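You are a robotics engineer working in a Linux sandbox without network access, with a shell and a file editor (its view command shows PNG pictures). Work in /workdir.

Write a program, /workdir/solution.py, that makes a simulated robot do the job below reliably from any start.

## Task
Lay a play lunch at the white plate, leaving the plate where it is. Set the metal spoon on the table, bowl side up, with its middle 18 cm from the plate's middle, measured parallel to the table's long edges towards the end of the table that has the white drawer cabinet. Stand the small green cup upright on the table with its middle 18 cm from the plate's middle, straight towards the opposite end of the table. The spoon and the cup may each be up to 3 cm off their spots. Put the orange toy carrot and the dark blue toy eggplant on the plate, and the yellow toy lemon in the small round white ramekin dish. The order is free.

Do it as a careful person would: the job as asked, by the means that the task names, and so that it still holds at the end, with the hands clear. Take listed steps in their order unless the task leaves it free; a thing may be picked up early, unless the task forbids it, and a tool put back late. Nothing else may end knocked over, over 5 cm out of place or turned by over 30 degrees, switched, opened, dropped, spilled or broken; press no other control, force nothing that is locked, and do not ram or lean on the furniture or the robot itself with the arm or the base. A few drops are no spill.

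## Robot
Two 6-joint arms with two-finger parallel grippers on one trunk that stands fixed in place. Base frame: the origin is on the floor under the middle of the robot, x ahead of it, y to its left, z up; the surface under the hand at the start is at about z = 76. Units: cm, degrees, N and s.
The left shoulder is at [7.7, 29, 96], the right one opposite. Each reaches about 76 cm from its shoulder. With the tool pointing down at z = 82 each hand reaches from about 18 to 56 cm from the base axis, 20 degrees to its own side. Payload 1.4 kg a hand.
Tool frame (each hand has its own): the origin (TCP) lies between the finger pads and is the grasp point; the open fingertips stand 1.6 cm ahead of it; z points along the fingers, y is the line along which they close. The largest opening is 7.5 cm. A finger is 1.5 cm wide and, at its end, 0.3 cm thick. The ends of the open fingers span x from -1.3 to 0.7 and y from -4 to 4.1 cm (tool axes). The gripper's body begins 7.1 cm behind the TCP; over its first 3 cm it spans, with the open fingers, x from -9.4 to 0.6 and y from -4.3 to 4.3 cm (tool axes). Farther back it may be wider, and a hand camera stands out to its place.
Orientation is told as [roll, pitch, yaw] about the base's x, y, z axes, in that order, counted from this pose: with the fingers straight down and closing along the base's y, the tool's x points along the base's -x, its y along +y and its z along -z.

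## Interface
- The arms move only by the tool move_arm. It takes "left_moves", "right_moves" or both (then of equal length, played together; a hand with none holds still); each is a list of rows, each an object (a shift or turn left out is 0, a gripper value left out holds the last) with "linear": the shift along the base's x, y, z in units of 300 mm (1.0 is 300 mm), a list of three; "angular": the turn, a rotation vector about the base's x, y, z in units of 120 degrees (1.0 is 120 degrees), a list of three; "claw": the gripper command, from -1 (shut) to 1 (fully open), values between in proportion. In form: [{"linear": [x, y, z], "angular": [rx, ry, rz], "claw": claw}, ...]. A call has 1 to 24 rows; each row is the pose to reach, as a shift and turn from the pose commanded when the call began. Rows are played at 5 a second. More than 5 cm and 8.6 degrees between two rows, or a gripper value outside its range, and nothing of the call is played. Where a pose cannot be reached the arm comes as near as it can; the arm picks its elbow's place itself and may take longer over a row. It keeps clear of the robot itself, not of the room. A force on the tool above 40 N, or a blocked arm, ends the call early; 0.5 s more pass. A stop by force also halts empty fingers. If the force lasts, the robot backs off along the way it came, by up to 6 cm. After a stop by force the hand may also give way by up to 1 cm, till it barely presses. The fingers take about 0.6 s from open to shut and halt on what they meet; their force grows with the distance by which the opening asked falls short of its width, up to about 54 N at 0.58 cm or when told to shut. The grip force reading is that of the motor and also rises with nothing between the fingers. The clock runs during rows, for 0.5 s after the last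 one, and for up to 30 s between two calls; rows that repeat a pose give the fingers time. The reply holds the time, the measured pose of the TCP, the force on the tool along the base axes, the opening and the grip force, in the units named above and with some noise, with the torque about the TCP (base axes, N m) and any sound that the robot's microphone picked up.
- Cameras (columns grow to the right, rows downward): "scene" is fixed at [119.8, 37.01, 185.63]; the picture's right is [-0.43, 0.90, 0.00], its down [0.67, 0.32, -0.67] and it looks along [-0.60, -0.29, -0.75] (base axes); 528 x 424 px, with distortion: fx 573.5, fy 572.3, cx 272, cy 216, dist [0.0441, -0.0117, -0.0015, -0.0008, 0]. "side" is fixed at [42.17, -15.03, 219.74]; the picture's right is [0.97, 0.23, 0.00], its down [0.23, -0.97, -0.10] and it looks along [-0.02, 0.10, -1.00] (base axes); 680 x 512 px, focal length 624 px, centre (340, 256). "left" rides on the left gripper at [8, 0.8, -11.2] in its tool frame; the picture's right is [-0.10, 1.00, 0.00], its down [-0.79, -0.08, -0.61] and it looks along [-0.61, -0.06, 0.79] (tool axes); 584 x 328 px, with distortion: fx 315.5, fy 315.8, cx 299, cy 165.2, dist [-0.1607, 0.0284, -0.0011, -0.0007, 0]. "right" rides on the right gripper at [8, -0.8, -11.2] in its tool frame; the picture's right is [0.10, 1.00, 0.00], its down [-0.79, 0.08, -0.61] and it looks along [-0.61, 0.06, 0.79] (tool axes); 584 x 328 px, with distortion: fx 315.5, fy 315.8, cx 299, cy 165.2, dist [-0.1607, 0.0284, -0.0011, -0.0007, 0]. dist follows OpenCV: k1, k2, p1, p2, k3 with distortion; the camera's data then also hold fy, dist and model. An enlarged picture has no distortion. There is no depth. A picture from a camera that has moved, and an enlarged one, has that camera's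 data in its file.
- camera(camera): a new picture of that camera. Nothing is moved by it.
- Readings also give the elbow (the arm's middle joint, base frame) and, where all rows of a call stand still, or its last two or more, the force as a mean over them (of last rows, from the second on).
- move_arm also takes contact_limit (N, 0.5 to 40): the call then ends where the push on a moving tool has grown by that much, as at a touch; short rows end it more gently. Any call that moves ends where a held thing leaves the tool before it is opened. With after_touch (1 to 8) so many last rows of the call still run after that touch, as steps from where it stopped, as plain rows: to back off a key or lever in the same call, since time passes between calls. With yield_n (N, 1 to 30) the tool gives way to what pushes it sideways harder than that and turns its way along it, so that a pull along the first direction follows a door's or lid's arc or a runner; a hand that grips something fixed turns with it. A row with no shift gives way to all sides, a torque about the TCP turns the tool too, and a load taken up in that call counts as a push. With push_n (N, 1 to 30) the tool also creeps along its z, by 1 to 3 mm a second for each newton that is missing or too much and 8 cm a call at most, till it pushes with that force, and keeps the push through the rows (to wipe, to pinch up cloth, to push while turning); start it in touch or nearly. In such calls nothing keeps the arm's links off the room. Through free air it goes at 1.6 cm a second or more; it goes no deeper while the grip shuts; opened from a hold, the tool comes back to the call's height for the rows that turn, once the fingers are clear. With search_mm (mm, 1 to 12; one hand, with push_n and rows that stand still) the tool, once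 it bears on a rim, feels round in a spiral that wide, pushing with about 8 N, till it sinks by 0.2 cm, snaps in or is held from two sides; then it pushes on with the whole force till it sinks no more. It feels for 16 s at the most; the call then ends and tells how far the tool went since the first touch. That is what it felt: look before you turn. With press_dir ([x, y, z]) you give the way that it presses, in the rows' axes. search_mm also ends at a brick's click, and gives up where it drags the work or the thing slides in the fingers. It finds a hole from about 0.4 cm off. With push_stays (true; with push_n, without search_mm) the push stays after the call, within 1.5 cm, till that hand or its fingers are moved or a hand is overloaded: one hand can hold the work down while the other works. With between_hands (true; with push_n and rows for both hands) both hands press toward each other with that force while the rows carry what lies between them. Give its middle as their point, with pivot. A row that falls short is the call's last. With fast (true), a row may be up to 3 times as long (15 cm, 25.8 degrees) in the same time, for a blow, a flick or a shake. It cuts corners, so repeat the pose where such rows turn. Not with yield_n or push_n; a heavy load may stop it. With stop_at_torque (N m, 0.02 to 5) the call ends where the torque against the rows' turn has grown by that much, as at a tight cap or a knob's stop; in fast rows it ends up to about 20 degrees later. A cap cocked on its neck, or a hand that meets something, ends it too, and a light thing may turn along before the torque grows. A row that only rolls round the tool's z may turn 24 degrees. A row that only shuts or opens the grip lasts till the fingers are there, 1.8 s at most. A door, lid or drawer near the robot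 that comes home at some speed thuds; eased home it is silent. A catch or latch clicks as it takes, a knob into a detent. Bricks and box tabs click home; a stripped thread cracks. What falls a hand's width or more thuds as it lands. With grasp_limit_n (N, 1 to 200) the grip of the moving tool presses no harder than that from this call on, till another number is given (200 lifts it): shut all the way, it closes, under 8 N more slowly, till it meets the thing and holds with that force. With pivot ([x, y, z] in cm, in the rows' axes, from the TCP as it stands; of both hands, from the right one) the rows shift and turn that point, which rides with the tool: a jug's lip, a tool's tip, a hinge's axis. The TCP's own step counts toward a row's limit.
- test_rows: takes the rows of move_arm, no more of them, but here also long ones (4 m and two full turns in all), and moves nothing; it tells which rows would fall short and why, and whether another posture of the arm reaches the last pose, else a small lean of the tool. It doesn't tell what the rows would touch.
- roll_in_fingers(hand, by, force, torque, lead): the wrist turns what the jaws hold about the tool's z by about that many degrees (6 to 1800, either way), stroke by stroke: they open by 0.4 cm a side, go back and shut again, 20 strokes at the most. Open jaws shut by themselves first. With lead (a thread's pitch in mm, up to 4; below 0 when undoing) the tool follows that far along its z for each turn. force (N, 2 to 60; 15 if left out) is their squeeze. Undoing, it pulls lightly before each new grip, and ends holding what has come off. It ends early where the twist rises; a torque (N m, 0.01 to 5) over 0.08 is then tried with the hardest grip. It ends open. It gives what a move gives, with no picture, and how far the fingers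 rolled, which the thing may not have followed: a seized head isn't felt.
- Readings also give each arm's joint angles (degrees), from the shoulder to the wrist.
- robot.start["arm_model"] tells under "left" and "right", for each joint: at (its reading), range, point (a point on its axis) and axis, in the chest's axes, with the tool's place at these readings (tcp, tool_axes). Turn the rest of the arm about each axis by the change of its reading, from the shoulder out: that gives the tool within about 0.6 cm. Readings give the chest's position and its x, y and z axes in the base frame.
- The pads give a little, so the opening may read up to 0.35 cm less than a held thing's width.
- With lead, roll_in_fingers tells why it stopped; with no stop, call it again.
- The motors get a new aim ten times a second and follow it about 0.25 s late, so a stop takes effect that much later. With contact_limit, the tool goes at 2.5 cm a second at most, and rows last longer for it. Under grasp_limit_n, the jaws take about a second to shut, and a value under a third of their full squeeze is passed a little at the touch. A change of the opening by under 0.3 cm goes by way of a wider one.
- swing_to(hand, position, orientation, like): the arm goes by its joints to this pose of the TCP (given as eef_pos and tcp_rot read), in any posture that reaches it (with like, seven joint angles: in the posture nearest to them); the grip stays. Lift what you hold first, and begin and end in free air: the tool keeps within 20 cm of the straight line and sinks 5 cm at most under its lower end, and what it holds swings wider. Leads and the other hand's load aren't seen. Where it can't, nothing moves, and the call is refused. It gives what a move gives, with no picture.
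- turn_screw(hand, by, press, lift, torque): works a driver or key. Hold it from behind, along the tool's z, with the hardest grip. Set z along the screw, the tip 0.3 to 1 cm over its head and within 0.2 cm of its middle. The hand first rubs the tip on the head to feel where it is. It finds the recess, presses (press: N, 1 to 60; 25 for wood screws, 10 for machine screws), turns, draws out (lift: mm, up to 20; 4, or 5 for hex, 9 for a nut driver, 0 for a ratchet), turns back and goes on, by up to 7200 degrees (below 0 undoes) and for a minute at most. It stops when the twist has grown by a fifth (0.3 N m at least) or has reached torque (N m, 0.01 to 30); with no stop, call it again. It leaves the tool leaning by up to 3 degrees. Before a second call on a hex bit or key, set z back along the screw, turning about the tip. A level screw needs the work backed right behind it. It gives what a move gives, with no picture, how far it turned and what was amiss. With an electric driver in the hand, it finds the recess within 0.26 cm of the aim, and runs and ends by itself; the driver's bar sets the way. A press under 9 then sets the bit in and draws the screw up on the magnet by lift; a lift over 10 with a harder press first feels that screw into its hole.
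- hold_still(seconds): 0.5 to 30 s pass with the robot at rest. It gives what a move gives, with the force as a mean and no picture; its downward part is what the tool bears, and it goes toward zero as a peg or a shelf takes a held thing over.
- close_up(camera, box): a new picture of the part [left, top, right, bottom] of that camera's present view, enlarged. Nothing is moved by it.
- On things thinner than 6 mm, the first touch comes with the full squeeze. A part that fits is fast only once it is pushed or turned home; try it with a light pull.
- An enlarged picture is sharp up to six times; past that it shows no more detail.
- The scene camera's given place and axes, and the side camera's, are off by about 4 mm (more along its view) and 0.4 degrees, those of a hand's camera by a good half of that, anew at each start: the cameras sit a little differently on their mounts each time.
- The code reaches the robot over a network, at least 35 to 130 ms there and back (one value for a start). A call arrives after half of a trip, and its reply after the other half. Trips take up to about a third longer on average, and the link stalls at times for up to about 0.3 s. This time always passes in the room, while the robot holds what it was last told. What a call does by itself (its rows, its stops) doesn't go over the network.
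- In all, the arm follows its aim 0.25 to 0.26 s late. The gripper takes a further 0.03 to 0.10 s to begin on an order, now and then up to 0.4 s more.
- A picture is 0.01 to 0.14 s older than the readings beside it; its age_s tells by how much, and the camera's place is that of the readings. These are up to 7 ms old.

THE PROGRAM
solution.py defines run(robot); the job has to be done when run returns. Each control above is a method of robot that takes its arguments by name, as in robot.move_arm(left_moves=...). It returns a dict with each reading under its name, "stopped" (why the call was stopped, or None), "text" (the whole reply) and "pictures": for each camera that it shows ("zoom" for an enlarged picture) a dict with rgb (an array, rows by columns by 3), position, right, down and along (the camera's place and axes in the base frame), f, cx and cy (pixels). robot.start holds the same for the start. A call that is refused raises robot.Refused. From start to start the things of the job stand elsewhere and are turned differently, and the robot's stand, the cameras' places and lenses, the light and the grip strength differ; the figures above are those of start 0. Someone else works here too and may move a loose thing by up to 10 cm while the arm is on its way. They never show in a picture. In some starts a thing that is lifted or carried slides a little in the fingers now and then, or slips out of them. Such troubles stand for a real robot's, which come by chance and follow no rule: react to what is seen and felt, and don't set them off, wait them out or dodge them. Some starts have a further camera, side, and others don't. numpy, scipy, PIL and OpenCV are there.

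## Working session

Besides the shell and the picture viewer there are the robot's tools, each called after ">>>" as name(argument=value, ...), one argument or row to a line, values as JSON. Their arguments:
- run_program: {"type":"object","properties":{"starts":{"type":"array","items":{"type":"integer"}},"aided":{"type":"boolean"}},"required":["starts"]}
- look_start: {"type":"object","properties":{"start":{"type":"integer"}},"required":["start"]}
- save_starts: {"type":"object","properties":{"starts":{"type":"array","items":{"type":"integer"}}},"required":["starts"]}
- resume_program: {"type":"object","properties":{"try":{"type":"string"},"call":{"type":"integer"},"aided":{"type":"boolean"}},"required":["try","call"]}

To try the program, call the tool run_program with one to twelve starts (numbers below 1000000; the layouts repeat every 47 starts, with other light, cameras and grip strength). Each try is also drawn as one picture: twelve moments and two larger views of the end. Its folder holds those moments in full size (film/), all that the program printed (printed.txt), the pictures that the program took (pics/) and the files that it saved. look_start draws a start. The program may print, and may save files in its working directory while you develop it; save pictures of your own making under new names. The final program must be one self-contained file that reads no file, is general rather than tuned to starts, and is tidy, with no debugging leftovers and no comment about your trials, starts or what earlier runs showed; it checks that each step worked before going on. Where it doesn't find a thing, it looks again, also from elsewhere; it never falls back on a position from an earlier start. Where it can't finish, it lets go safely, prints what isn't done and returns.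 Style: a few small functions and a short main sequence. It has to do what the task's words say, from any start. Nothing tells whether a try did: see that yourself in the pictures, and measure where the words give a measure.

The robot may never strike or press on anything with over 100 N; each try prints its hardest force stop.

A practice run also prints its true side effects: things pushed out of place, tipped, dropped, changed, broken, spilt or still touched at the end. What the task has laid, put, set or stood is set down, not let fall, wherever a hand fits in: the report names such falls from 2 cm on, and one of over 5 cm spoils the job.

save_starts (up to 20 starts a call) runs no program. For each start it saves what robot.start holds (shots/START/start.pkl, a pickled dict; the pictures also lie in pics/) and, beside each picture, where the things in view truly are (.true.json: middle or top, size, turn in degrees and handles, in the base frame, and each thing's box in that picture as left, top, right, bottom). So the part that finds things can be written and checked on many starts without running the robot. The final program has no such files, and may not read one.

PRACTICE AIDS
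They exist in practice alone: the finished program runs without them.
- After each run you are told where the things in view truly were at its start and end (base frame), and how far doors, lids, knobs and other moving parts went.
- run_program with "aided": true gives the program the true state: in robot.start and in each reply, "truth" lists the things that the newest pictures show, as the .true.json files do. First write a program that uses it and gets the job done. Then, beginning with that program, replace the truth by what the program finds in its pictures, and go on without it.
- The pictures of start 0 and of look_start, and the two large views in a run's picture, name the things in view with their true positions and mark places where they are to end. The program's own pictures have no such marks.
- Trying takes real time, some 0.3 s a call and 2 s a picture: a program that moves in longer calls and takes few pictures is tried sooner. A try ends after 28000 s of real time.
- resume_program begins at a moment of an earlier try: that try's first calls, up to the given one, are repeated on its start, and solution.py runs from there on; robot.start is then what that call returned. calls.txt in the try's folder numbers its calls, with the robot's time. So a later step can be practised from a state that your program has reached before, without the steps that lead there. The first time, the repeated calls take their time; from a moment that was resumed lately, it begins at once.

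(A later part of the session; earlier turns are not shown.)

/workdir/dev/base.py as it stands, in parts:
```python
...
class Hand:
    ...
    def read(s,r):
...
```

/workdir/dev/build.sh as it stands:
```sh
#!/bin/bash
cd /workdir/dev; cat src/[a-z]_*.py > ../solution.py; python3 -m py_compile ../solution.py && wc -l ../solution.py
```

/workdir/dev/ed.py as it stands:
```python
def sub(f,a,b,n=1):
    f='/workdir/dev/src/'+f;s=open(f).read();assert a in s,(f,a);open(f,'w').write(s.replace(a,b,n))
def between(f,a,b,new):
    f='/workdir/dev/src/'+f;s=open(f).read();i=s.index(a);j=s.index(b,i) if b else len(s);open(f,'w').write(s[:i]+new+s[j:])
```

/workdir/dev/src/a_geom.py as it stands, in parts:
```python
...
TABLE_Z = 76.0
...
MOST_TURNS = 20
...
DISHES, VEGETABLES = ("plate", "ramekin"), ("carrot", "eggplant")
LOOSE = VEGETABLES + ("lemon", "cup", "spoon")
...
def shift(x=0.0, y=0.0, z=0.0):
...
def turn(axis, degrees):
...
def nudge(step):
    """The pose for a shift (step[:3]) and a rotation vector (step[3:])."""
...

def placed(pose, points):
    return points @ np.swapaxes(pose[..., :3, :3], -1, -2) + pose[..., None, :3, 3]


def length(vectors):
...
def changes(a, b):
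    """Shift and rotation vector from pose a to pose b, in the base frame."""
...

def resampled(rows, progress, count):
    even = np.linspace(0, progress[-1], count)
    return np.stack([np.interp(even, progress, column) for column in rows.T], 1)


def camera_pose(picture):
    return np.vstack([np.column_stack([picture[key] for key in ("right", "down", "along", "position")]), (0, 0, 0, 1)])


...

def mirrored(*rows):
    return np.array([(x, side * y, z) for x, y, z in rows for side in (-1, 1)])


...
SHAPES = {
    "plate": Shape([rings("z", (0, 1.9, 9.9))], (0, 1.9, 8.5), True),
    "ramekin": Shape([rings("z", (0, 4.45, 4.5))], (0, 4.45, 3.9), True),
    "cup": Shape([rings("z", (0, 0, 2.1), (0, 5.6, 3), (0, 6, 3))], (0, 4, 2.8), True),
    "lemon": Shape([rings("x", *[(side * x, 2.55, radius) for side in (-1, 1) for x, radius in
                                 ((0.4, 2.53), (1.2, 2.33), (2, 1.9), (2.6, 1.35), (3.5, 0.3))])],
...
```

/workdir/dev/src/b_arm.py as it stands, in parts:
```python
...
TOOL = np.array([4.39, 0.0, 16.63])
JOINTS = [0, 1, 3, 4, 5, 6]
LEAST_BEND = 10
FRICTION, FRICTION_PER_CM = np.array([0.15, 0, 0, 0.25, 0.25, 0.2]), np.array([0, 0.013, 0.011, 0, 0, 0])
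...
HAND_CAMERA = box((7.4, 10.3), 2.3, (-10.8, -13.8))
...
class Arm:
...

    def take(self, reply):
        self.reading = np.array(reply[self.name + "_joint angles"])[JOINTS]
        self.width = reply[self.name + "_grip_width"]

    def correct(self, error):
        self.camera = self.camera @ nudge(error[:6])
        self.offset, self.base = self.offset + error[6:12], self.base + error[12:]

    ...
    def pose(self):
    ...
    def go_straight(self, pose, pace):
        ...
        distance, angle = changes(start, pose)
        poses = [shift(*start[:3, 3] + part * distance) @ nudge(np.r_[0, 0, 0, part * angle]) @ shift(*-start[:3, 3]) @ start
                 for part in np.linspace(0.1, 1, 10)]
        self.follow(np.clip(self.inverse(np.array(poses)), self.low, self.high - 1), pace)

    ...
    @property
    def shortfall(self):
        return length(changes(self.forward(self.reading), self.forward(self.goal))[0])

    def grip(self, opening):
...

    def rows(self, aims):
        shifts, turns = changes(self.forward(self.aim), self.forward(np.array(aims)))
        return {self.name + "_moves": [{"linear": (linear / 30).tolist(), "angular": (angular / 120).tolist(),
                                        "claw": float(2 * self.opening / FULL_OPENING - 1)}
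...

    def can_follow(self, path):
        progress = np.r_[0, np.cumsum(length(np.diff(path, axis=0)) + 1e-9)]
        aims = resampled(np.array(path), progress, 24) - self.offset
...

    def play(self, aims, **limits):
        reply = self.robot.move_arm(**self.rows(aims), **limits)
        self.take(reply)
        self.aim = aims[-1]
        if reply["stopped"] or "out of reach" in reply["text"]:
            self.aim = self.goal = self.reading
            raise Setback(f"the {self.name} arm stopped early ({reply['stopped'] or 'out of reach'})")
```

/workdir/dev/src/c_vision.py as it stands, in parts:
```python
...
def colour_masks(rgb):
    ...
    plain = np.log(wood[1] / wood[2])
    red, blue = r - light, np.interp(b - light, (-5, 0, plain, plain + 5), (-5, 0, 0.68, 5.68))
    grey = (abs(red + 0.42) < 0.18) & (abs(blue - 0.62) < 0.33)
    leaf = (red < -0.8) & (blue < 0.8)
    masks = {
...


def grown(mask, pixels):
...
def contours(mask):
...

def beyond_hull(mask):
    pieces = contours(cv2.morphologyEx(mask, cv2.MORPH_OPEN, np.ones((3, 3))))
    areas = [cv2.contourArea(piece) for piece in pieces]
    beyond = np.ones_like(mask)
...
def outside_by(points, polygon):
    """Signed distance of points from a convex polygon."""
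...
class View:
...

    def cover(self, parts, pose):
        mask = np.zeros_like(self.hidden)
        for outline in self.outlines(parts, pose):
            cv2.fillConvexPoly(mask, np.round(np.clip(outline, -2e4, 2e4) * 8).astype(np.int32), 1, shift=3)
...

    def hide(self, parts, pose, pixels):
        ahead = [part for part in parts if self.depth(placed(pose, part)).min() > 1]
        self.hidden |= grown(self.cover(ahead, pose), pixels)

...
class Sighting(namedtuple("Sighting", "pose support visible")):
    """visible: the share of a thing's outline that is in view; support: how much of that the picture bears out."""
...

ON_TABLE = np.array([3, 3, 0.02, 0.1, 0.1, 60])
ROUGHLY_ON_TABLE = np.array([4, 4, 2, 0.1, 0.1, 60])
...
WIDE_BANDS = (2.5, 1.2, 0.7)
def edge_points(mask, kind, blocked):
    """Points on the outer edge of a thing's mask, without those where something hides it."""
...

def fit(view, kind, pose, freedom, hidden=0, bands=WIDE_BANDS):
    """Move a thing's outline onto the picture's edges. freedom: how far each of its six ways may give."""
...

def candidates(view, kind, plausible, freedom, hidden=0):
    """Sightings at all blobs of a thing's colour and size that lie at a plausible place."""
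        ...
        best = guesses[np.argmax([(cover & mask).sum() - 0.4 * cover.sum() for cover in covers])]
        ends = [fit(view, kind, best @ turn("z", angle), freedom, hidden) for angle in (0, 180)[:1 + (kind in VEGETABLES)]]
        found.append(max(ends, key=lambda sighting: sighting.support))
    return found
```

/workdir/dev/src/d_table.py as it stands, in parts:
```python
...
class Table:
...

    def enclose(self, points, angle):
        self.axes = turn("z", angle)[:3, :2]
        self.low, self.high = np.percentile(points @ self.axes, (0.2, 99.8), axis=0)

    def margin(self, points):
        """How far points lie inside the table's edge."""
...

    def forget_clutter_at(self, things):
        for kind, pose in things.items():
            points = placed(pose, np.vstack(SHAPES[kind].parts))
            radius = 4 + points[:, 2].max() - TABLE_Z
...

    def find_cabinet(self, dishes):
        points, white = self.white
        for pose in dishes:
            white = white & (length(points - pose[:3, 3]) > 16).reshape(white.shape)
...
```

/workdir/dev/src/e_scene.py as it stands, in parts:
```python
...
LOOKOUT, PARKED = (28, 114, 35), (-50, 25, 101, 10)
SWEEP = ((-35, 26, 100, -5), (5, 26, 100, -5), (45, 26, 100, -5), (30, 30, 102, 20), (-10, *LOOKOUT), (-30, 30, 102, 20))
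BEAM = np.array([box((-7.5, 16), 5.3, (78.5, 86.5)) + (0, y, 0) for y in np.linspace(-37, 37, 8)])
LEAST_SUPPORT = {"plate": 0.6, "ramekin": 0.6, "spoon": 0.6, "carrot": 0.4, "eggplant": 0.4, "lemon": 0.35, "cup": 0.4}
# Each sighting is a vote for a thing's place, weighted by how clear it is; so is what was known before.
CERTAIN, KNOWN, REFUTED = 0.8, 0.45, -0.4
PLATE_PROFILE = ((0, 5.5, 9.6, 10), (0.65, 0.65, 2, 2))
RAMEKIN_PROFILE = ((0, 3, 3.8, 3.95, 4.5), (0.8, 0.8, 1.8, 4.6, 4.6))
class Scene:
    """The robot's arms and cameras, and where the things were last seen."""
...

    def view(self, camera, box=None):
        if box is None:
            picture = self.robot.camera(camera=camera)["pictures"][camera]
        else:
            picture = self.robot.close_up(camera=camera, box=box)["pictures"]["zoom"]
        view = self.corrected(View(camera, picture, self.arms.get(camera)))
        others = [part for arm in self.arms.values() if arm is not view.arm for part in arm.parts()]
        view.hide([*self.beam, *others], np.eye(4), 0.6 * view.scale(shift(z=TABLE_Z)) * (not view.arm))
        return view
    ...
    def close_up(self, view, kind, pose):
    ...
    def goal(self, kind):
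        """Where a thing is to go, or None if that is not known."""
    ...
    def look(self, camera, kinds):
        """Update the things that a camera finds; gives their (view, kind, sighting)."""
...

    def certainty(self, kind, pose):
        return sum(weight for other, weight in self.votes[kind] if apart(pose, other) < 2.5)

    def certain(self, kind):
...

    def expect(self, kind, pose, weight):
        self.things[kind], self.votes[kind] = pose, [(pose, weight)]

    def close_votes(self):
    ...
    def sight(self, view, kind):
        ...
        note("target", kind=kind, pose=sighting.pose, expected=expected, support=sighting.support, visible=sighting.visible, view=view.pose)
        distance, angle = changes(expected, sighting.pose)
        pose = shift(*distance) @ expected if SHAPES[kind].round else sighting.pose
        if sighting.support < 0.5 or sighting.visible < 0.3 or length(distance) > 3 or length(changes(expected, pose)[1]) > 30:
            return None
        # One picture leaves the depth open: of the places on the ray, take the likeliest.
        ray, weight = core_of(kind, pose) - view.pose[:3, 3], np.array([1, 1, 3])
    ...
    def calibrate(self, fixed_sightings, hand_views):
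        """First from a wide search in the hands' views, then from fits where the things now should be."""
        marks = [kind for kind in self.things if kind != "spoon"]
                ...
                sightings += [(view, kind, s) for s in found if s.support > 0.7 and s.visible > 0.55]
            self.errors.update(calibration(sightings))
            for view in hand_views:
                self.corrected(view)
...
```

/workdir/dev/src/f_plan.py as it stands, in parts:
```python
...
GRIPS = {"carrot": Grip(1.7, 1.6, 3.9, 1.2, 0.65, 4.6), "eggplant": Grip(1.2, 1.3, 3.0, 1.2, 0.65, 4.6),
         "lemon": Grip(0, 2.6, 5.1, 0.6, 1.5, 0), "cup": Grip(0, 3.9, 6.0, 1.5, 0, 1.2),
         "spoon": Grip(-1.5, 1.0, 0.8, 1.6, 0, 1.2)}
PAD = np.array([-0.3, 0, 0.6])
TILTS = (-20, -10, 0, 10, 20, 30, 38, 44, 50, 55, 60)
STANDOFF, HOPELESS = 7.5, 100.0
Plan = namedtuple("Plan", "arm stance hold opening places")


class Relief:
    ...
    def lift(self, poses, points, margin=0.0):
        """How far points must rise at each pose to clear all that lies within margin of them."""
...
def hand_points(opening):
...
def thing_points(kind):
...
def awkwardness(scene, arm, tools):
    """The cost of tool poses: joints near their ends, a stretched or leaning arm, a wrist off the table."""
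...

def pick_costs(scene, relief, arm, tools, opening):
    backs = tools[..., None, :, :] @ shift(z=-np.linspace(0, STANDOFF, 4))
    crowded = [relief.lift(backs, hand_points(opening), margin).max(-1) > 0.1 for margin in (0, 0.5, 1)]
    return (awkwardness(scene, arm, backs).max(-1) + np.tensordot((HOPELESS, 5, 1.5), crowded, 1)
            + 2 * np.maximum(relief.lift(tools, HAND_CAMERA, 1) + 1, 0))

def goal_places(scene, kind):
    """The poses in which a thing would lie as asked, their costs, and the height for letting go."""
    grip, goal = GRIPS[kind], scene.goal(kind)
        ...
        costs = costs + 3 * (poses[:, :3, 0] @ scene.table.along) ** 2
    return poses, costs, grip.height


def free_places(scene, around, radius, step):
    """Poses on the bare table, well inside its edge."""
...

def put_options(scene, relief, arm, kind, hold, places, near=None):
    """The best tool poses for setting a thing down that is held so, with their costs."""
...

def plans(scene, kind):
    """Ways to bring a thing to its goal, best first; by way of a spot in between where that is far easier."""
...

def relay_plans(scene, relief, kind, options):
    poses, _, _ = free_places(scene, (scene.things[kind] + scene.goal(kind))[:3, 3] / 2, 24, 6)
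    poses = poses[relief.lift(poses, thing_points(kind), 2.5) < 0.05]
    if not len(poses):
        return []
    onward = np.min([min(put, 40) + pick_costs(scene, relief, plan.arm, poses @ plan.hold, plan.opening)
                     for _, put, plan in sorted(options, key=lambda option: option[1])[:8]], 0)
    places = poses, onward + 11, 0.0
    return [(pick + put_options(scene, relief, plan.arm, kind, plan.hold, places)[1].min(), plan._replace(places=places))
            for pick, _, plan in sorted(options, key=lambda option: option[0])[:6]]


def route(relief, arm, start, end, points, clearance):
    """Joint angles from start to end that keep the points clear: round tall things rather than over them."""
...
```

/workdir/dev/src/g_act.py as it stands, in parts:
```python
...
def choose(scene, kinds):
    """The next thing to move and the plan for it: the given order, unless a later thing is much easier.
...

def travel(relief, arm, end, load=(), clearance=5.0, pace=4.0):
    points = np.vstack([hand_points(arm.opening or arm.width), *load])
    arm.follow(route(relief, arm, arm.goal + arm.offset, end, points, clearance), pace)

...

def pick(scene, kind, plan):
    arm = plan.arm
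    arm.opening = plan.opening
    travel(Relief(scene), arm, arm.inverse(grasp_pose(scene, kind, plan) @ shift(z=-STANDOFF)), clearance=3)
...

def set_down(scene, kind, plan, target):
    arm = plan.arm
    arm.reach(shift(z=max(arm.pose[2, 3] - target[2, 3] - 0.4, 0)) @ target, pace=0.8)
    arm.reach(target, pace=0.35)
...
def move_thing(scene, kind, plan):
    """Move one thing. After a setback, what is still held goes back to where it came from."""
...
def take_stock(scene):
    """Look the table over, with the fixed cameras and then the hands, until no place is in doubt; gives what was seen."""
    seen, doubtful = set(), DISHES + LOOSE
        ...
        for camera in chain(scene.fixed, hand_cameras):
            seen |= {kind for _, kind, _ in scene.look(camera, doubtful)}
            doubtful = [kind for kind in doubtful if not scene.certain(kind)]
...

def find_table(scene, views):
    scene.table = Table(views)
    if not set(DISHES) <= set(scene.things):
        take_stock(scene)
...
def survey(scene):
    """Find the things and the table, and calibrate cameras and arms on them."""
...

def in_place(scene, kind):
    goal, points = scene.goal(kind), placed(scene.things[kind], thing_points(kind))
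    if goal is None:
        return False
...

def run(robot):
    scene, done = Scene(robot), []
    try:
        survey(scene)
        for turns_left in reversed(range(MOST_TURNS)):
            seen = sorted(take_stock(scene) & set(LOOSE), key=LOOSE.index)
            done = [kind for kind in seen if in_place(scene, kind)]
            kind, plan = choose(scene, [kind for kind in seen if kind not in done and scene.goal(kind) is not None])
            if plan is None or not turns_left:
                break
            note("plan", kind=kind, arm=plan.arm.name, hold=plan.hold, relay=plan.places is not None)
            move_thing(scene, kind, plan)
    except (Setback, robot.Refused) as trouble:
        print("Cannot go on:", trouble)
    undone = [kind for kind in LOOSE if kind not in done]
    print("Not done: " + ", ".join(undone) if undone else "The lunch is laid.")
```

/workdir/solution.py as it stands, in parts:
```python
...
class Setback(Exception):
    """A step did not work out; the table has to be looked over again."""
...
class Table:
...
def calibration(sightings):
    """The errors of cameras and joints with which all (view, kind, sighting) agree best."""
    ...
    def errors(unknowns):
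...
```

View /tmp/a.png

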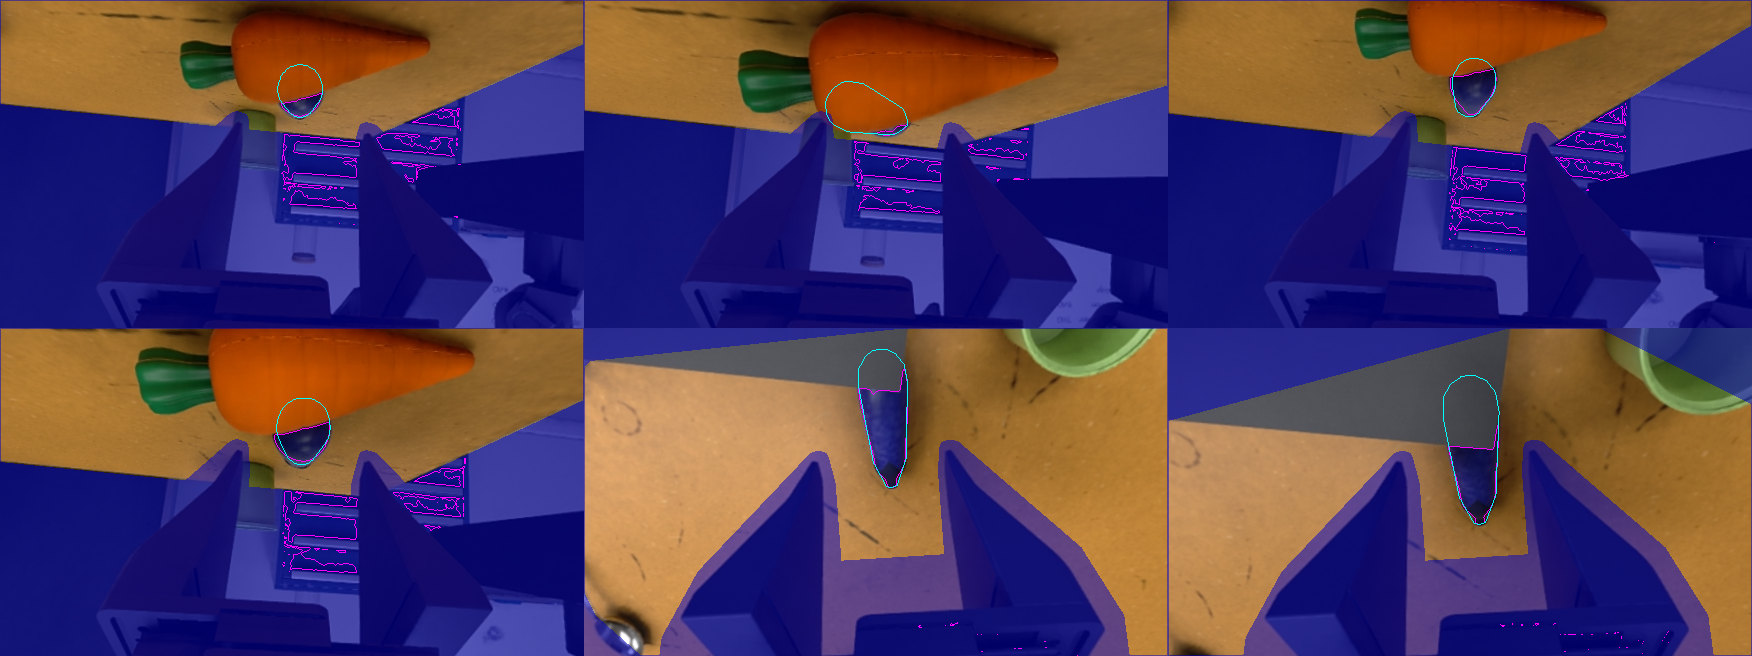

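```bash
cd /workdir/dev; python3 - <<'E'
from ed import *
sub('f_plan.py','TILTS = (','SIGHTLINE = np.linspace(PAD, (8, 0, -15.5), 12)\nTILTS = (')
sub('f_plan.py','''            + 2 * np.maximum(relief.lift(tools, HAND_CAMERA, 1) + 1, 0))''','''            + 2 * np.maximum(relief.lift(tools, HAND_CAMERA, 1) + 1, 0) + 5 * (relief.lift(tools, SIGHTLINE) > -0.3))''')
sub('b_arm.py','''        reply = self.robot.move_arm(**self.rows(aims), **limits)
        self.take(reply)
''','''        try:
            reply = self.robot.move_arm(**self.rows(aims), **limits)
        except self.robot.Refused as refusal:
            self.goal = self.aim
            raise Setback(f"a move of the {self.name} arm was refused ({refusal})") from refusal
        self.take(reply)
''')
sub('e_scene.py','''            self.errors.update(calibration(sightings))
''','''            self.errors.update(calibration(sightings) if sightings else {})
''')
E
cat > final.sh <<'E'
#!/bin/bash
cd /workdir/dev; cat src/[a-y]_*.py | grep -v '^ *note(' > ../solution.py; python3 -m py_compile ../solution.py && wc -l ../solution.py
E
chmod +x final.sh; ./final.sh; awk 'length>120{print FILENAME": "FNR": "length}' ../solution.py; python3 -m pyflakes ../solution.py 2>&1 | head; python3 - <<'E'
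import re,collections
s=open('/workdir/solution.py').read()
names=set(re.findall(r'def (\w+)',s))|set(re.findall(r'\b([A-Z][A-Z_]{2,})\b',s))
print([n for n in names if len(re.findall(r'\b'+n+r'\b',s))<2])
E
cat tp.py | head -40
```

```text
1196 ../solution.py
../solution.py: 238: 125
../solution.py: 312: 124
../solution.py: 486: 123
../solution.py: 599: 121
../solution.py: 723: 127
../solution.py: 901: 134
../solution.py: 908: 126
../solution.py: 937: 121
../solution.py: 1133: 122
python3.13: No module named pyflakes
['MORPH_ELLIPSE', 'CHAIN_APPROX_NONE', 'RETR_EXTERNAL', 'CC_STAT_AREA']
# planner on the true layouts
from lg import *
from common import *
exec(source(*'abcdef'))
def world(s,rng=None):
    d,T=load(s);r=R();r.start=d;sc=Scene(r)
    sc.table=t=Table([View(c,d['pictures'][c]) for c in sc.fixed]);t.clutter=np.zeros((0,3))
    a=np.radians(T['work table']['yaw']);t.along=np.array([np.cos(a),np.sin(a),0])
    v=View('side',d['pictures']['side'])
    for k,n in NAMES.items():
        p=shift(*T[n]['centre'][:2],76)@turn('z',T[n]['yaw'])
        if k in VEGETABLES:
            vs=[View(c,d['pictures'][c]) for c in sc.fixed]
            p=max((p,p@turn('z',180)),key=lambda p:sum(fit(v,k,p,ON_TABLE).support for v in vs))
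        sc.things[k]=p
    return sc
def tilt(p): return np.degrees(np.arccos(-p[2,2]))
if __name__=='__main__':
  for s in map(int,sys.argv[1:]):
    sc=world(s);o=[];t0=time.time()
    for k in LOOSE:
      for step in range(2):
        P=plans(sc,k)
        if not P: o.append(k[:3]+' NONE');break
        c,p=P[0];tools,costs=put_options(sc,Relief(sc,k),p.arm,k,p.hold,p.places or goal_places(sc,k));t=tools[costs.argmin()]
        sc.things[k]=t@np.linalg.inv(p.hold)
        o.append(f"{k[:3]} {p.arm.name[0]}{'*' if p.places else ''} c{c:.0f} t{tilt(p.hold):.0f}/{tilt(t):.0f} z{sc.things[k][2,3]-76:.1f} d{apart(sc.things[k],sc.goal(k)):.1f} b{p.arm.inverse(t)[2]-13.76:.0f}")
        if not p.places: break
    print(s,' | '.join(o),f'{time.time()-t0:.0f}s',flush=True)
```

```bash
cd /workdir/dev; python3 - <<'E'
from ed import *
# geometry
sub('a_geom.py','''def placed(pose, points):
''','''def placed(pose, points):
    """Points given in a pose's frame, in the base frame."""
''')
sub('a_geom.py','''def resampled(rows, progress, count):
''','''def resampled(rows, progress, count):
    """So many rows, evenly spaced in progress."""
''')
sub('a_geom.py','''    return np.vstack([np.column_stack([picture[key] for key in ("right", "down", "along", "position")]), (0, 0, 0, 1)])''','''    columns = [picture[key] for key in ("right", "down", "along", "position")]
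    return np.vstack([np.column_stack(columns), (0, 0, 0, 1)])''')
sub('a_geom.py','''def mirrored(*rows):
''','''def mirrored(*rows):
    """Points (x, y, z) together with their mirror images at -y."""
''')
# arms
sub('b_arm.py','''JOINTS = [0, 1, 3, 4, 5, 6]
''','''JOINTS = [0, 1, 3, 4, 5, 6]  # the third of the seven readings is a fixed joint
''')
sub('b_arm.py','''    def take(self, reply):
''','''    def take(self, reply):
        """Keep a reply's readings."""
''')
sub('b_arm.py','''    def correct(self, error):
''','''    def correct(self, error):
        """Take over an error vector from the calibration."""
''')
sub('b_arm.py','''        poses = [shift(*start[:3, 3] + part * distance) @ nudge(np.r_[0, 0, 0, part * angle]) @ shift(*-start[:3, 3]) @ start
                 for part in np.linspace(0.1, 1, 10)]
''','''        poses = [shift(*start[:3, 3]) @ nudge(part * np.r_[distance, angle]) @ shift(*-start[:3, 3]) @ start
                 for part in np.linspace(0.1, 1, 10)]
''')
sub('b_arm.py','''    def shortfall(self):
''','''    def shortfall(self):
        """How far the tool is from where it was sent."""
''')
sub('b_arm.py','''    def rows(self, aims):
''','''    def rows(self, aims):
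        """Joint aims as the rows that the robot takes."""
''')
sub('b_arm.py','''    def play(self, aims, **limits):
''','''    def play(self, aims, **limits):
        """One call of move_arm; anything but a clean end is a setback."""
''')
sub('b_arm.py','''
    def can_follow''','''
    def can_follow''')
s=open('src/c_vision.py').read()
if s.startswith('\n# ---'): open('src/c_vision.py','w').write('\n'+s)
# vision
sub('c_vision.py','''    red, blue = r - light, np.interp(''','''    red, blue = r - light, np.interp(''')
sub('c_vision.py','''def beyond_hull(mask):
''','''def beyond_hull(mask):
    """All that lies outside the convex hull of a mask's larger pieces."""
''')
sub('c_vision.py','''    def cover(self, parts, pose):
''','''    def cover(self, parts, pose):
        """The mask of convex parts at a pose."""
''')
sub('c_vision.py','''    def hide(self, parts, pose, pixels):
''','''    def hide(self, parts, pose, pixels):
        """Disregard what these parts cover, and so many pixels round it."""
''')
sub('c_vision.py','''ON_TABLE = np.array([3, 3, 0.02''','''# How far a fit may shift (x, y, z) and turn (about x, y, z) a thing, and how far round it the edges are sought.
ON_TABLE = np.array([3, 3, 0.02''')
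between('c_vision.py','def fit(view, kind','def candidates(','''def outline_step(view, kind, pose, step, freedom, edge, noise):
    """The shift and turn (6) and the swelling in pixels (1) that lay a thing's outline on edge points."""
    def misfit(step):
        outlines = view.outlines(SHAPES[kind].parts, pose @ nudge(step[:6]))
        gap = (np.min([outside_by(edge, outline) for outline in outlines], 0) + 0.5 - step[6]) / noise
        robust = np.sign(gap) * np.sqrt(np.log1p(gap ** 2))
        return np.r_[robust * np.sqrt(60 / len(edge)), step[:6] / freedom, step[6] / 0.3]

    sizes = np.r_[np.minimum(freedom, (1, 1, 1, 10, 10, 10)), 0.3]
    return least_squares(misfit, step, x_scale=sizes, method="lm", ftol=1e-4, max_nfev=250).x


def judged(view, kind, pose, mask, blocked):
    """The sighting of a thing at a pose, going by a mask's edges."""
    cover = view.cover(SHAPES[kind].parts, pose)
    if not cover.any():
        return Sighting(pose, 0.0, 0.0)
    x, y = np.vstack(contours(cover)).T
    rim = cv2.drawContours(np.zeros_like(mask), [piece[:, None] for piece in contours(mask)], -1, 1)
    near, free = grown(rim, 1.2 + 0.2 * view.scale(pose))[y, x], blocked[y, x] == 0
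    return Sighting(pose, float(near[free].sum() / max(free.sum(), 15)), float(free.mean()))


def fit(view, kind, pose, freedom, hidden, bands=WIDE_BANDS):
    """Move a thing's outline onto the edges of its colour, seeking them in ever narrower bands round it."""
    hidden = view.hidden | hidden
    blocked, step = grown(hidden, 2), np.zeros(7)
    for band in bands:
        scale = view.scale(pose @ nudge(step[:6]))
        zone = grown(view.cover(SHAPES[kind].parts, pose @ nudge(step[:6])), band * scale + 1)
        mask = view.masks[kind] & zone & (1 - hidden)
        edge = edge_points(mask, kind, blocked | grown(1 - zone, 1.5))
        if len(edge) < 12:
            return Sighting(pose, 0.0, 0.0)
        step = outline_step(view, kind, pose, step, freedom, edge[::len(edge) // 120 + 1], 0.6 + 0.1 * band * scale)
    return judged(view, kind, pose @ nudge(step[:6]), mask, blocked)


''')
sub('c_vision.py','def candidates(view, kind, plausible, freedom, hidden=0):','def candidates(view, kind, plausible, freedom, hidden):')
sub('c_vision.py','''        ends = [fit(view, kind, best @ turn("z", angle), freedom, hidden) for angle in (0, 180)[:1 + (kind in VEGETABLES)]]
        found.append(max(ends, key=lambda sighting: sighting.support))
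''','''        both_ways = [best, best @ turn("z", 180)] if kind in VEGETABLES else [best]
        fits = [fit(view, kind, guess, freedom, hidden) for guess in both_ways]
        found.append(max(fits, key=lambda sighting: sighting.support))
''')
# table
sub('d_table.py','''    def enclose(self, points, angle):
''','''    def enclose(self, points, angle):
        """Lay the rectangle round the points at this turn."""
''')
sub('d_table.py','''    def forget_clutter_at(self, things):
''','''    def forget_clutter_at(self, things):
        """Clutter is whatever lies on the table apart from the things of the job."""
''')
sub('d_table.py','''    def find_cabinet(self, dishes):
''','''    def find_cabinet(self, dishes):
        """The cabinet is the largest white patch that is not a dish."""
''')
# scene
sub('e_scene.py','''SWEEP = ((-35, 26, 100, -5), (5, 26, 100, -5), (45, 26, 100, -5), (30, 30, 102, 20), (-10, *LOOKOUT), (-30, 30, 102, 20))
BEAM =''','''SWEEP = ((-35, 26, 100, -5), (5, 26, 100, -5), (45, 26, 100, -5),
         (30, 30, 102, 20), (-10, *LOOKOUT), (-30, 30, 102, 20))
# The beam that carries both arms, in slices.
BEAM =''')
sub('e_scene.py','''PLATE_PROFILE =''','''# The dishes' heights over the distance from their middles.
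PLATE_PROFILE =''')
sub('e_scene.py','''    def view(self, camera, box=None):
        if box is None:''','''    def view(self, camera, part=None):
        """A new picture, or a close-up of part of it, with the robot's own body masked."""
        if part is None:''')
sub('e_scene.py','close_up(camera=camera, box=box)','close_up(camera=camera, box=part)')
sub('e_scene.py','''0.6 * view.scale(shift(z=TABLE_Z)) * (not view.arm))''','''0 if view.arm else 0.6 * view.scale(shift(z=TABLE_Z)))''')
sub('e_scene.py','''    def certainty(self, kind, pose):
''','''    def certainty(self, kind, pose):
        """The weight of all votes for about this place."""
''')
sub('e_scene.py','''    def expect(self, kind, pose, weight):
''','''    def expect(self, kind, pose, weight):
        """Put one vote in place of all earlier ones."""
''')
sub('e_scene.py','''        if sighting.support < 0.5 or sighting.visible < 0.3 or length(distance) > 3 or length(changes(expected, pose)[1]) > 30:
            return None
''','''        moved = length(distance) > 3 or length(changes(expected, pose)[1]) > 30
        if moved or sighting.support < 0.5 or sighting.visible < 0.3:
            return None
''')
sub('e_scene.py','''        distance, angle = changes(expected, sighting.pose)
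''','''        distance, _ = changes(expected, sighting.pose)
''')
sub('e_scene.py','''        """First from a wide search in the hands' views, then from fits where the things now should be."""''','''        """Calibrate on the things: first from a wide search in the hands' views, then where they now should be."""''')
# planning
sub('f_plan.py','''PAD = np.array([-0.3, 0, 0.6])
SIGHTLINE = np.linspace(PAD, (8, 0, -15.5), 12)
''','''# In the tool frame: the middle of the pads, and the line along which the hand's camera last sees a thing.
PAD = np.array([-0.3, 0, 0.6])
SIGHTLINE = np.linspace(PAD, (8, 0, -15.5), 12)
''')
sub('f_plan.py','''Plan = namedtuple(''','''# The tool takes a thing at its pose @ stance @ hold. places: where it may be put, if not at its goal.
Plan = namedtuple(''')
sub('f_plan.py','''def pick_costs(scene, relief, arm, tools, opening):
''','''def pick_costs(scene, relief, arm, tools, opening):
    """The cost of reaching in to these tool poses: an awkward arm, a crowded way, a blocked view."""
''')
between('f_plan.py','def put_options(','def plans(','''def pitched_places(kind, places):
    """The places with the thing level and, if it is long, leaning a little either way; and their costs."""
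    poses, costs, height = places
    pitches = np.array([0, -6, 6, -12, 12] if kind in VEGETABLES else [0, -5, 5] if kind == "spoon" else [0])
    leaning = turn("y", pitches)
    leaning = shift(z=height - placed(leaning, thing_points(kind))[..., 2].min(-1)) @ leaning
    extra = abs(pitches) / 5 + 4 * abs(leaning[:, 2, 3] - height)
    return (poses[:, None] @ leaning).reshape(-1, 4, 4), (costs[:, None] + extra).ravel()


def put_options(scene, relief, arm, kind, hold, places, near=None):
    """The best tool poses for setting a thing down that is held so, with their costs."""
    things, costs = pitched_places(kind, places)
    costs = costs + awkwardness(scene, arm, things @ hold)
    if near is not None:
        distance, angle = changes(near, things @ hold)
        costs = costs + 0.3 * length(distance[:, :2]) + length(angle) / 15
    best = np.argsort(costs)[:700]
    things, costs, tools = things[best], costs[best], things[best] @ hold
    in_dish, hand = places.height > 0, hand_points(GRIPS[kind].width + GRIPS[kind].gap)
    # How much higher it must be let go for the thing to rest, and for the hand to be clear; then with room to spare.
    rest, spare_rest = (np.maximum(relief.lift(things, thing_points(kind), margin), 0) for margin in (0, 1))
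    clear, spare_clear = (np.maximum(relief.lift(tools, hand, margin) + 0.1 * in_dish, rest) for margin in (0, 0.5))
    clear = np.maximum(clear, relief.lift(tools, HAND_CAMERA, 1) + 0.4)
    tight = np.clip(spare_clear - clear, 0, 2) + np.minimum(spare_rest - rest, 3)
    unfit = (rest > 0.8) | (clear > 1.3) if in_dish else (rest > 0.05) | (clear > 0.3)
    return shift(z=clear) @ tools, costs + 4 * clear + tight + HOPELESS * unfit


''')
sub('f_plan.py','''Plan = namedtuple("Plan", "arm stance hold opening places")
''','''Plan = namedtuple("Plan", "arm stance hold opening places")
Places = namedtuple("Places", "poses costs height")
''')
sub('f_plan.py','''"""The poses in which a thing would lie as asked, their costs, and the height for letting go."""''','''"""The poses in which a thing would lie as asked."""''')
sub('f_plan.py','return poses, costs, grip.height','return Places(poses, costs, grip.height)')
between('f_plan.py','def free_places(','def pitched_places(','''def free_poses(scene, relief, kind):
    """Poses on the bare table about halfway between a thing and its goal."""
    middle, steps = (scene.things[kind] + scene.goal(kind))[:3, 3] / 2, range(-24, 25, 6)
    x, y, yaw = np.array(list(product(steps, steps, range(0, 360, 30)))).T
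    poses = shift(middle[0] + x, middle[1] + y, TABLE_Z) @ turn("z", yaw)
    return poses[(scene.table.margin(poses[:, :3, 3]) > 8) & (relief.lift(poses, thing_points(kind), 2.5) < 0.05)]


''')
between('f_plan.py','def relay_plans(','def route(','''def relay_plans(scene, relief, kind, options):
    """Plans that lay a thing where it is easily taken again, from (pick cost, put cost, plan) options."""
    poses = free_poses(scene, relief, kind)
    if not len(poses):
        return []
    onward = np.min([min(put, 40) + pick_costs(scene, relief, plan.arm, poses @ plan.hold, plan.opening)
                     for _, put, plan in sorted(options, key=lambda option: option[1])[:8]], 0)
    places = Places(poses, onward + 11, 0.0)
    return [(pick + put_options(scene, relief, plan.arm, kind, plan.hold, places)[1].min(),
             plan._replace(places=places)) for pick, _, plan in sorted(options, key=lambda option: option[0])[:6]]


''')
# acting
sub('g_act.py','''def travel(relief, arm, end, load=(), clearance=5.0, pace=4.0):
''','''def travel(relief, arm, end, load=(), clearance=5.0, pace=4.0):
    """Go to these joint angles, keeping the hand and its load clear."""
''')
sub('g_act.py','''def pick(scene, kind, plan):
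''','''def pick(scene, kind, plan):
    """Close in on a thing, looking twice on the way; grip it and lift it."""
''')
sub('g_act.py','''def set_down(scene, kind, plan, target):
''','''def set_down(scene, kind, plan, target):
    """Line up over a tool pose, sink slowly to it and let go."""
''')
sub('g_act.py','''    """Look the table over, with the fixed cameras and then the hands, until no place is in doubt; gives what was seen."""''','''    """Look with the fixed cameras, then with the hands, until no place is in doubt; gives what was seen."""''')
sub('g_act.py','''def find_table(scene, views):
''','''def find_table(scene, views):
    """Lay out the table and find its cabinet's end, for which the dishes must be known."""
''')
sub('g_act.py','''def in_place(scene, kind):
''','''def in_place(scene, kind):
    """Whether a thing lies as asked, with a margin for the errors of seeing."""
''')
between('g_act.py','def run(robot):',None,'''def run(robot):
    scene, undone = Scene(robot), LOOSE
    try:
        survey(scene)
        for turns_left in reversed(range(MOST_TURNS)):
            seen = take_stock(scene)
            undone = [kind for kind in LOOSE if not (kind in seen and in_place(scene, kind))]
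            kind, plan = choose(scene, [kind for kind in undone if kind in seen and scene.goal(kind) is not None])
            if plan is None or not turns_left:
                break
            note("plan", kind=kind, arm=plan.arm.name, hold=plan.hold, relay=plan.places is not None)
            move_thing(scene, kind, plan)
    except (Setback, robot.Refused) as trouble:
        print("Cannot go on:", trouble)
    print("Not done: " + ", ".join(undone) if undone else "The lunch is laid.")
''')
sub('g_act.py','''            seen |= {kind for _, kind, _ in scene.look(camera, doubtful)}''','''            seen |= {kind for _, kind, _ in scene.look(camera, doubtful)}''')
E
./final.sh; awk 'length>120{print FILENAME": "FNR": "length}' ../solution.py; sed -i 's/fit(v,k,p,ON_TABLE)/fit(v,k,p,ON_TABLE,0)/' tp.py; (python3 tp.py 0 1 2 3 4 5 6 7 8 9 10 11 > /tmp/o1 2>&1 & python3 tp.py 12 13 14 15 16 17 18 19 20 21 22 23 > /tmp/o2 2>&1; wait); cat /tmp/o1 /tmp/o2 | sed 's/ z[-0-9.]*//g; s/ b[0-9]*//g; s/ d0.0//g'
```

```text
1240 ../solution.py
../solution.py: 322: 124
0 car l c1 t10/10 d3.4 | egg l c2 t10/10 d3.1 | lem r c3 t20/20 | cup l c0 t10/10 | spo r c3 t10/10 8s
1 car l c6 t38/38 d3.4 | egg l c14 t30/42 d4.3 | lem r c3 t10/10 | cup l c1 t38/38 | spo r c3 t30/30 7s
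2 car r c6 t44/44 d3.1 | egg r c9 t44/44 d3.1 | lem r c3 t10/10 | cup l c2 t55/55 | spo r c9 t38/38 8s
3 car l c3 t0/0 d3.4 | egg l c4 t10/10 d3.1 | lem l c5 t44/44 | cup l c1 t10/10 | spo l c2 t30/30 6s
4 car l c3 t0/0 d3.4 | egg l c11 t20/20 d3.4 | lem r c3 t0/0 | cup l c1 t20/20 | spo r c2 t30/30 7s
5 car r c13 t20/32 d3.4 | egg l* c14 t0/0 d24.0 | egg l c2 t44/44 d3.1 | lem r c3 t10/10 | cup l c1 t38/38 | spo r c8 t20/25 10s
6 car l c3 t30/30 d3.1 | egg l c2 t30/30 d3.1 | lem r c2 t10/10 | cup l c1 t30/30 | spo l c2 t44/44 8s
7 car l c8 t30/36 d3.1 | egg l c5 t38/38 d3.4 | lem r c3 t20/20 | cup l c1 t30/30 | spo r c2 t30/30 8s
8 car l c5 t30/30 d3.1 | egg l c2 t38/38 d3.1 | lem r c4 t20/20 | cup l c2 t30/30 | spo r c3 t38/38 7s
9 car l c16 t10/10 d3.4 | egg l c8 t30/36 d3.4 | lem r c3 t20/20 | cup l c1 t30/30 | spo r c6 t20/25 8s
10 car l c6 t38/38 d3.4 | egg l c5 t38/38 d3.4 | lem r c2 t10/10 | cup l c1 t38/38 | spo l* c13 t10/10 d40.4 | spo r c2 t44/44 10s
11 car r c2 t0/0 d3.4 | egg r c1 t20/20 d3.1 | lem r c3 t10/10 | cup r c1 t30/30 | spo r c1 t10/10 8s
12 car r c2 t20/20 d3.1 | egg r c2 t20/20 d3.1 | lem r c3 t0/0 | cup l c0 t20/20 | spo r c2 t0/0 7s
13 car l c2 t30/30 d3.1 | egg l c3 t20/20 d3.1 | lem r c3 t10/10 | cup l c0 t30/30 | spo l c2 t44/44 7s
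14 car l c6 t38/38 d3.4 | egg l c4 t44/44 d3.1 | lem r c3 t20/20 | cup l c2 t44/44 | spo l c14 t50/50 d0.6 8s
15 car l c2 t10/10 d3.4 | egg l c4 t10/10 d3.1 | lem r c5 t10/10 | cup l c0 t20/20 | spo r c6 t20/20 7s
16 car l c2 t30/30 d3.1 | egg l c1 t30/30 d3.1 | lem r c3 t10/10 | cup l c0 t20/20 | spo r c1 t20/20 7s
17 car r c5 t44/44 d3.1 | egg r c7 t50/50 d3.4 | lem r c3 t0/0 | cup l c2 t44/44 | spo r c8 t20/25 d0.6 8s
18 car r c6 t50/50 d3.4 | egg l c6 t44/44 d3.4 | lem r c2 t10/10 | cup l c2 t38/38 | spo r c4 t44/44 8s
19 car l c7 t30/42 d3.1 | egg l c9 t44/50 d3.1 | lem r c3 t30/30 | cup l c1 t44/44 | spo r c4 t30/30 8s
20 car l* c21 t0/0 d32.6 | car r c9 t50/56 d4.3 | egg l* c23 t10/10 d38.6 | egg r c12 t50/56 d4.3 | lem r c2 t10/10 | cup l c9 t55/55 d0.6 | spo r c6 t50/50 14s
21 car l c2 t10/10 d3.4 | egg l c5 t20/20 d3.1 | lem r c3 t10/10 | cup l c0 t20/20 | spo r* c13 t0/0 d22.9 | spo l c1 t38/38 10s
22 car l* c15 t0/0 d26.8 | car l c4 t50/50 d3.4 | egg l* c17 t0/0 d32.6 | egg l c6 t50/50 d3.4 | lem r c3 t20/20 | cup l c2 t50/50 | spo l* c13 t10/10 d38.9 | spo r c2 t44/44 17s
23 car r c2 t38/38 d3.1 | egg l c9 t30/42 d3.4 | lem r c3 t10/10 | cup l c1 t38/38 | spo r c11 t20/20 8s
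```

```bash
cd /workdir/dev; python3 - <<'E'
from ed import *
sub('c_vision.py','''    red, blue = r - light, np.interp(''','''    red, blue = r - light, np.interp(''')
E
sed -n 322p ../solution.py
```

```text
        "lemon": (blue < -0.7 + 0.4 * np.clip(light, -0.8, 0)) & (red > -0.45) & (red < 0.12 - 0.35 * np.minimum(light, 0)),
```

```bash
cd /workdir/dev; python3 - <<'E'
from ed import *
sub('c_vision.py','''    leaf = (red''','''    shade = np.minimum(light, 0)
    leaf = (red''')
sub('c_vision.py','''(blue < -0.7 + 0.4 * np.clip(light, -0.8, 0)) & (red > -0.45) & (red < 0.12 - 0.35 * np.minimum(light, 0)),''','''(blue < -0.7 + 0.4 * np.maximum(shade, -0.8)) & (red > -0.45) & (red < 0.12 - 0.35 * shade),''')
E
./build.sh
```

```text
1286 ../solution.py
```

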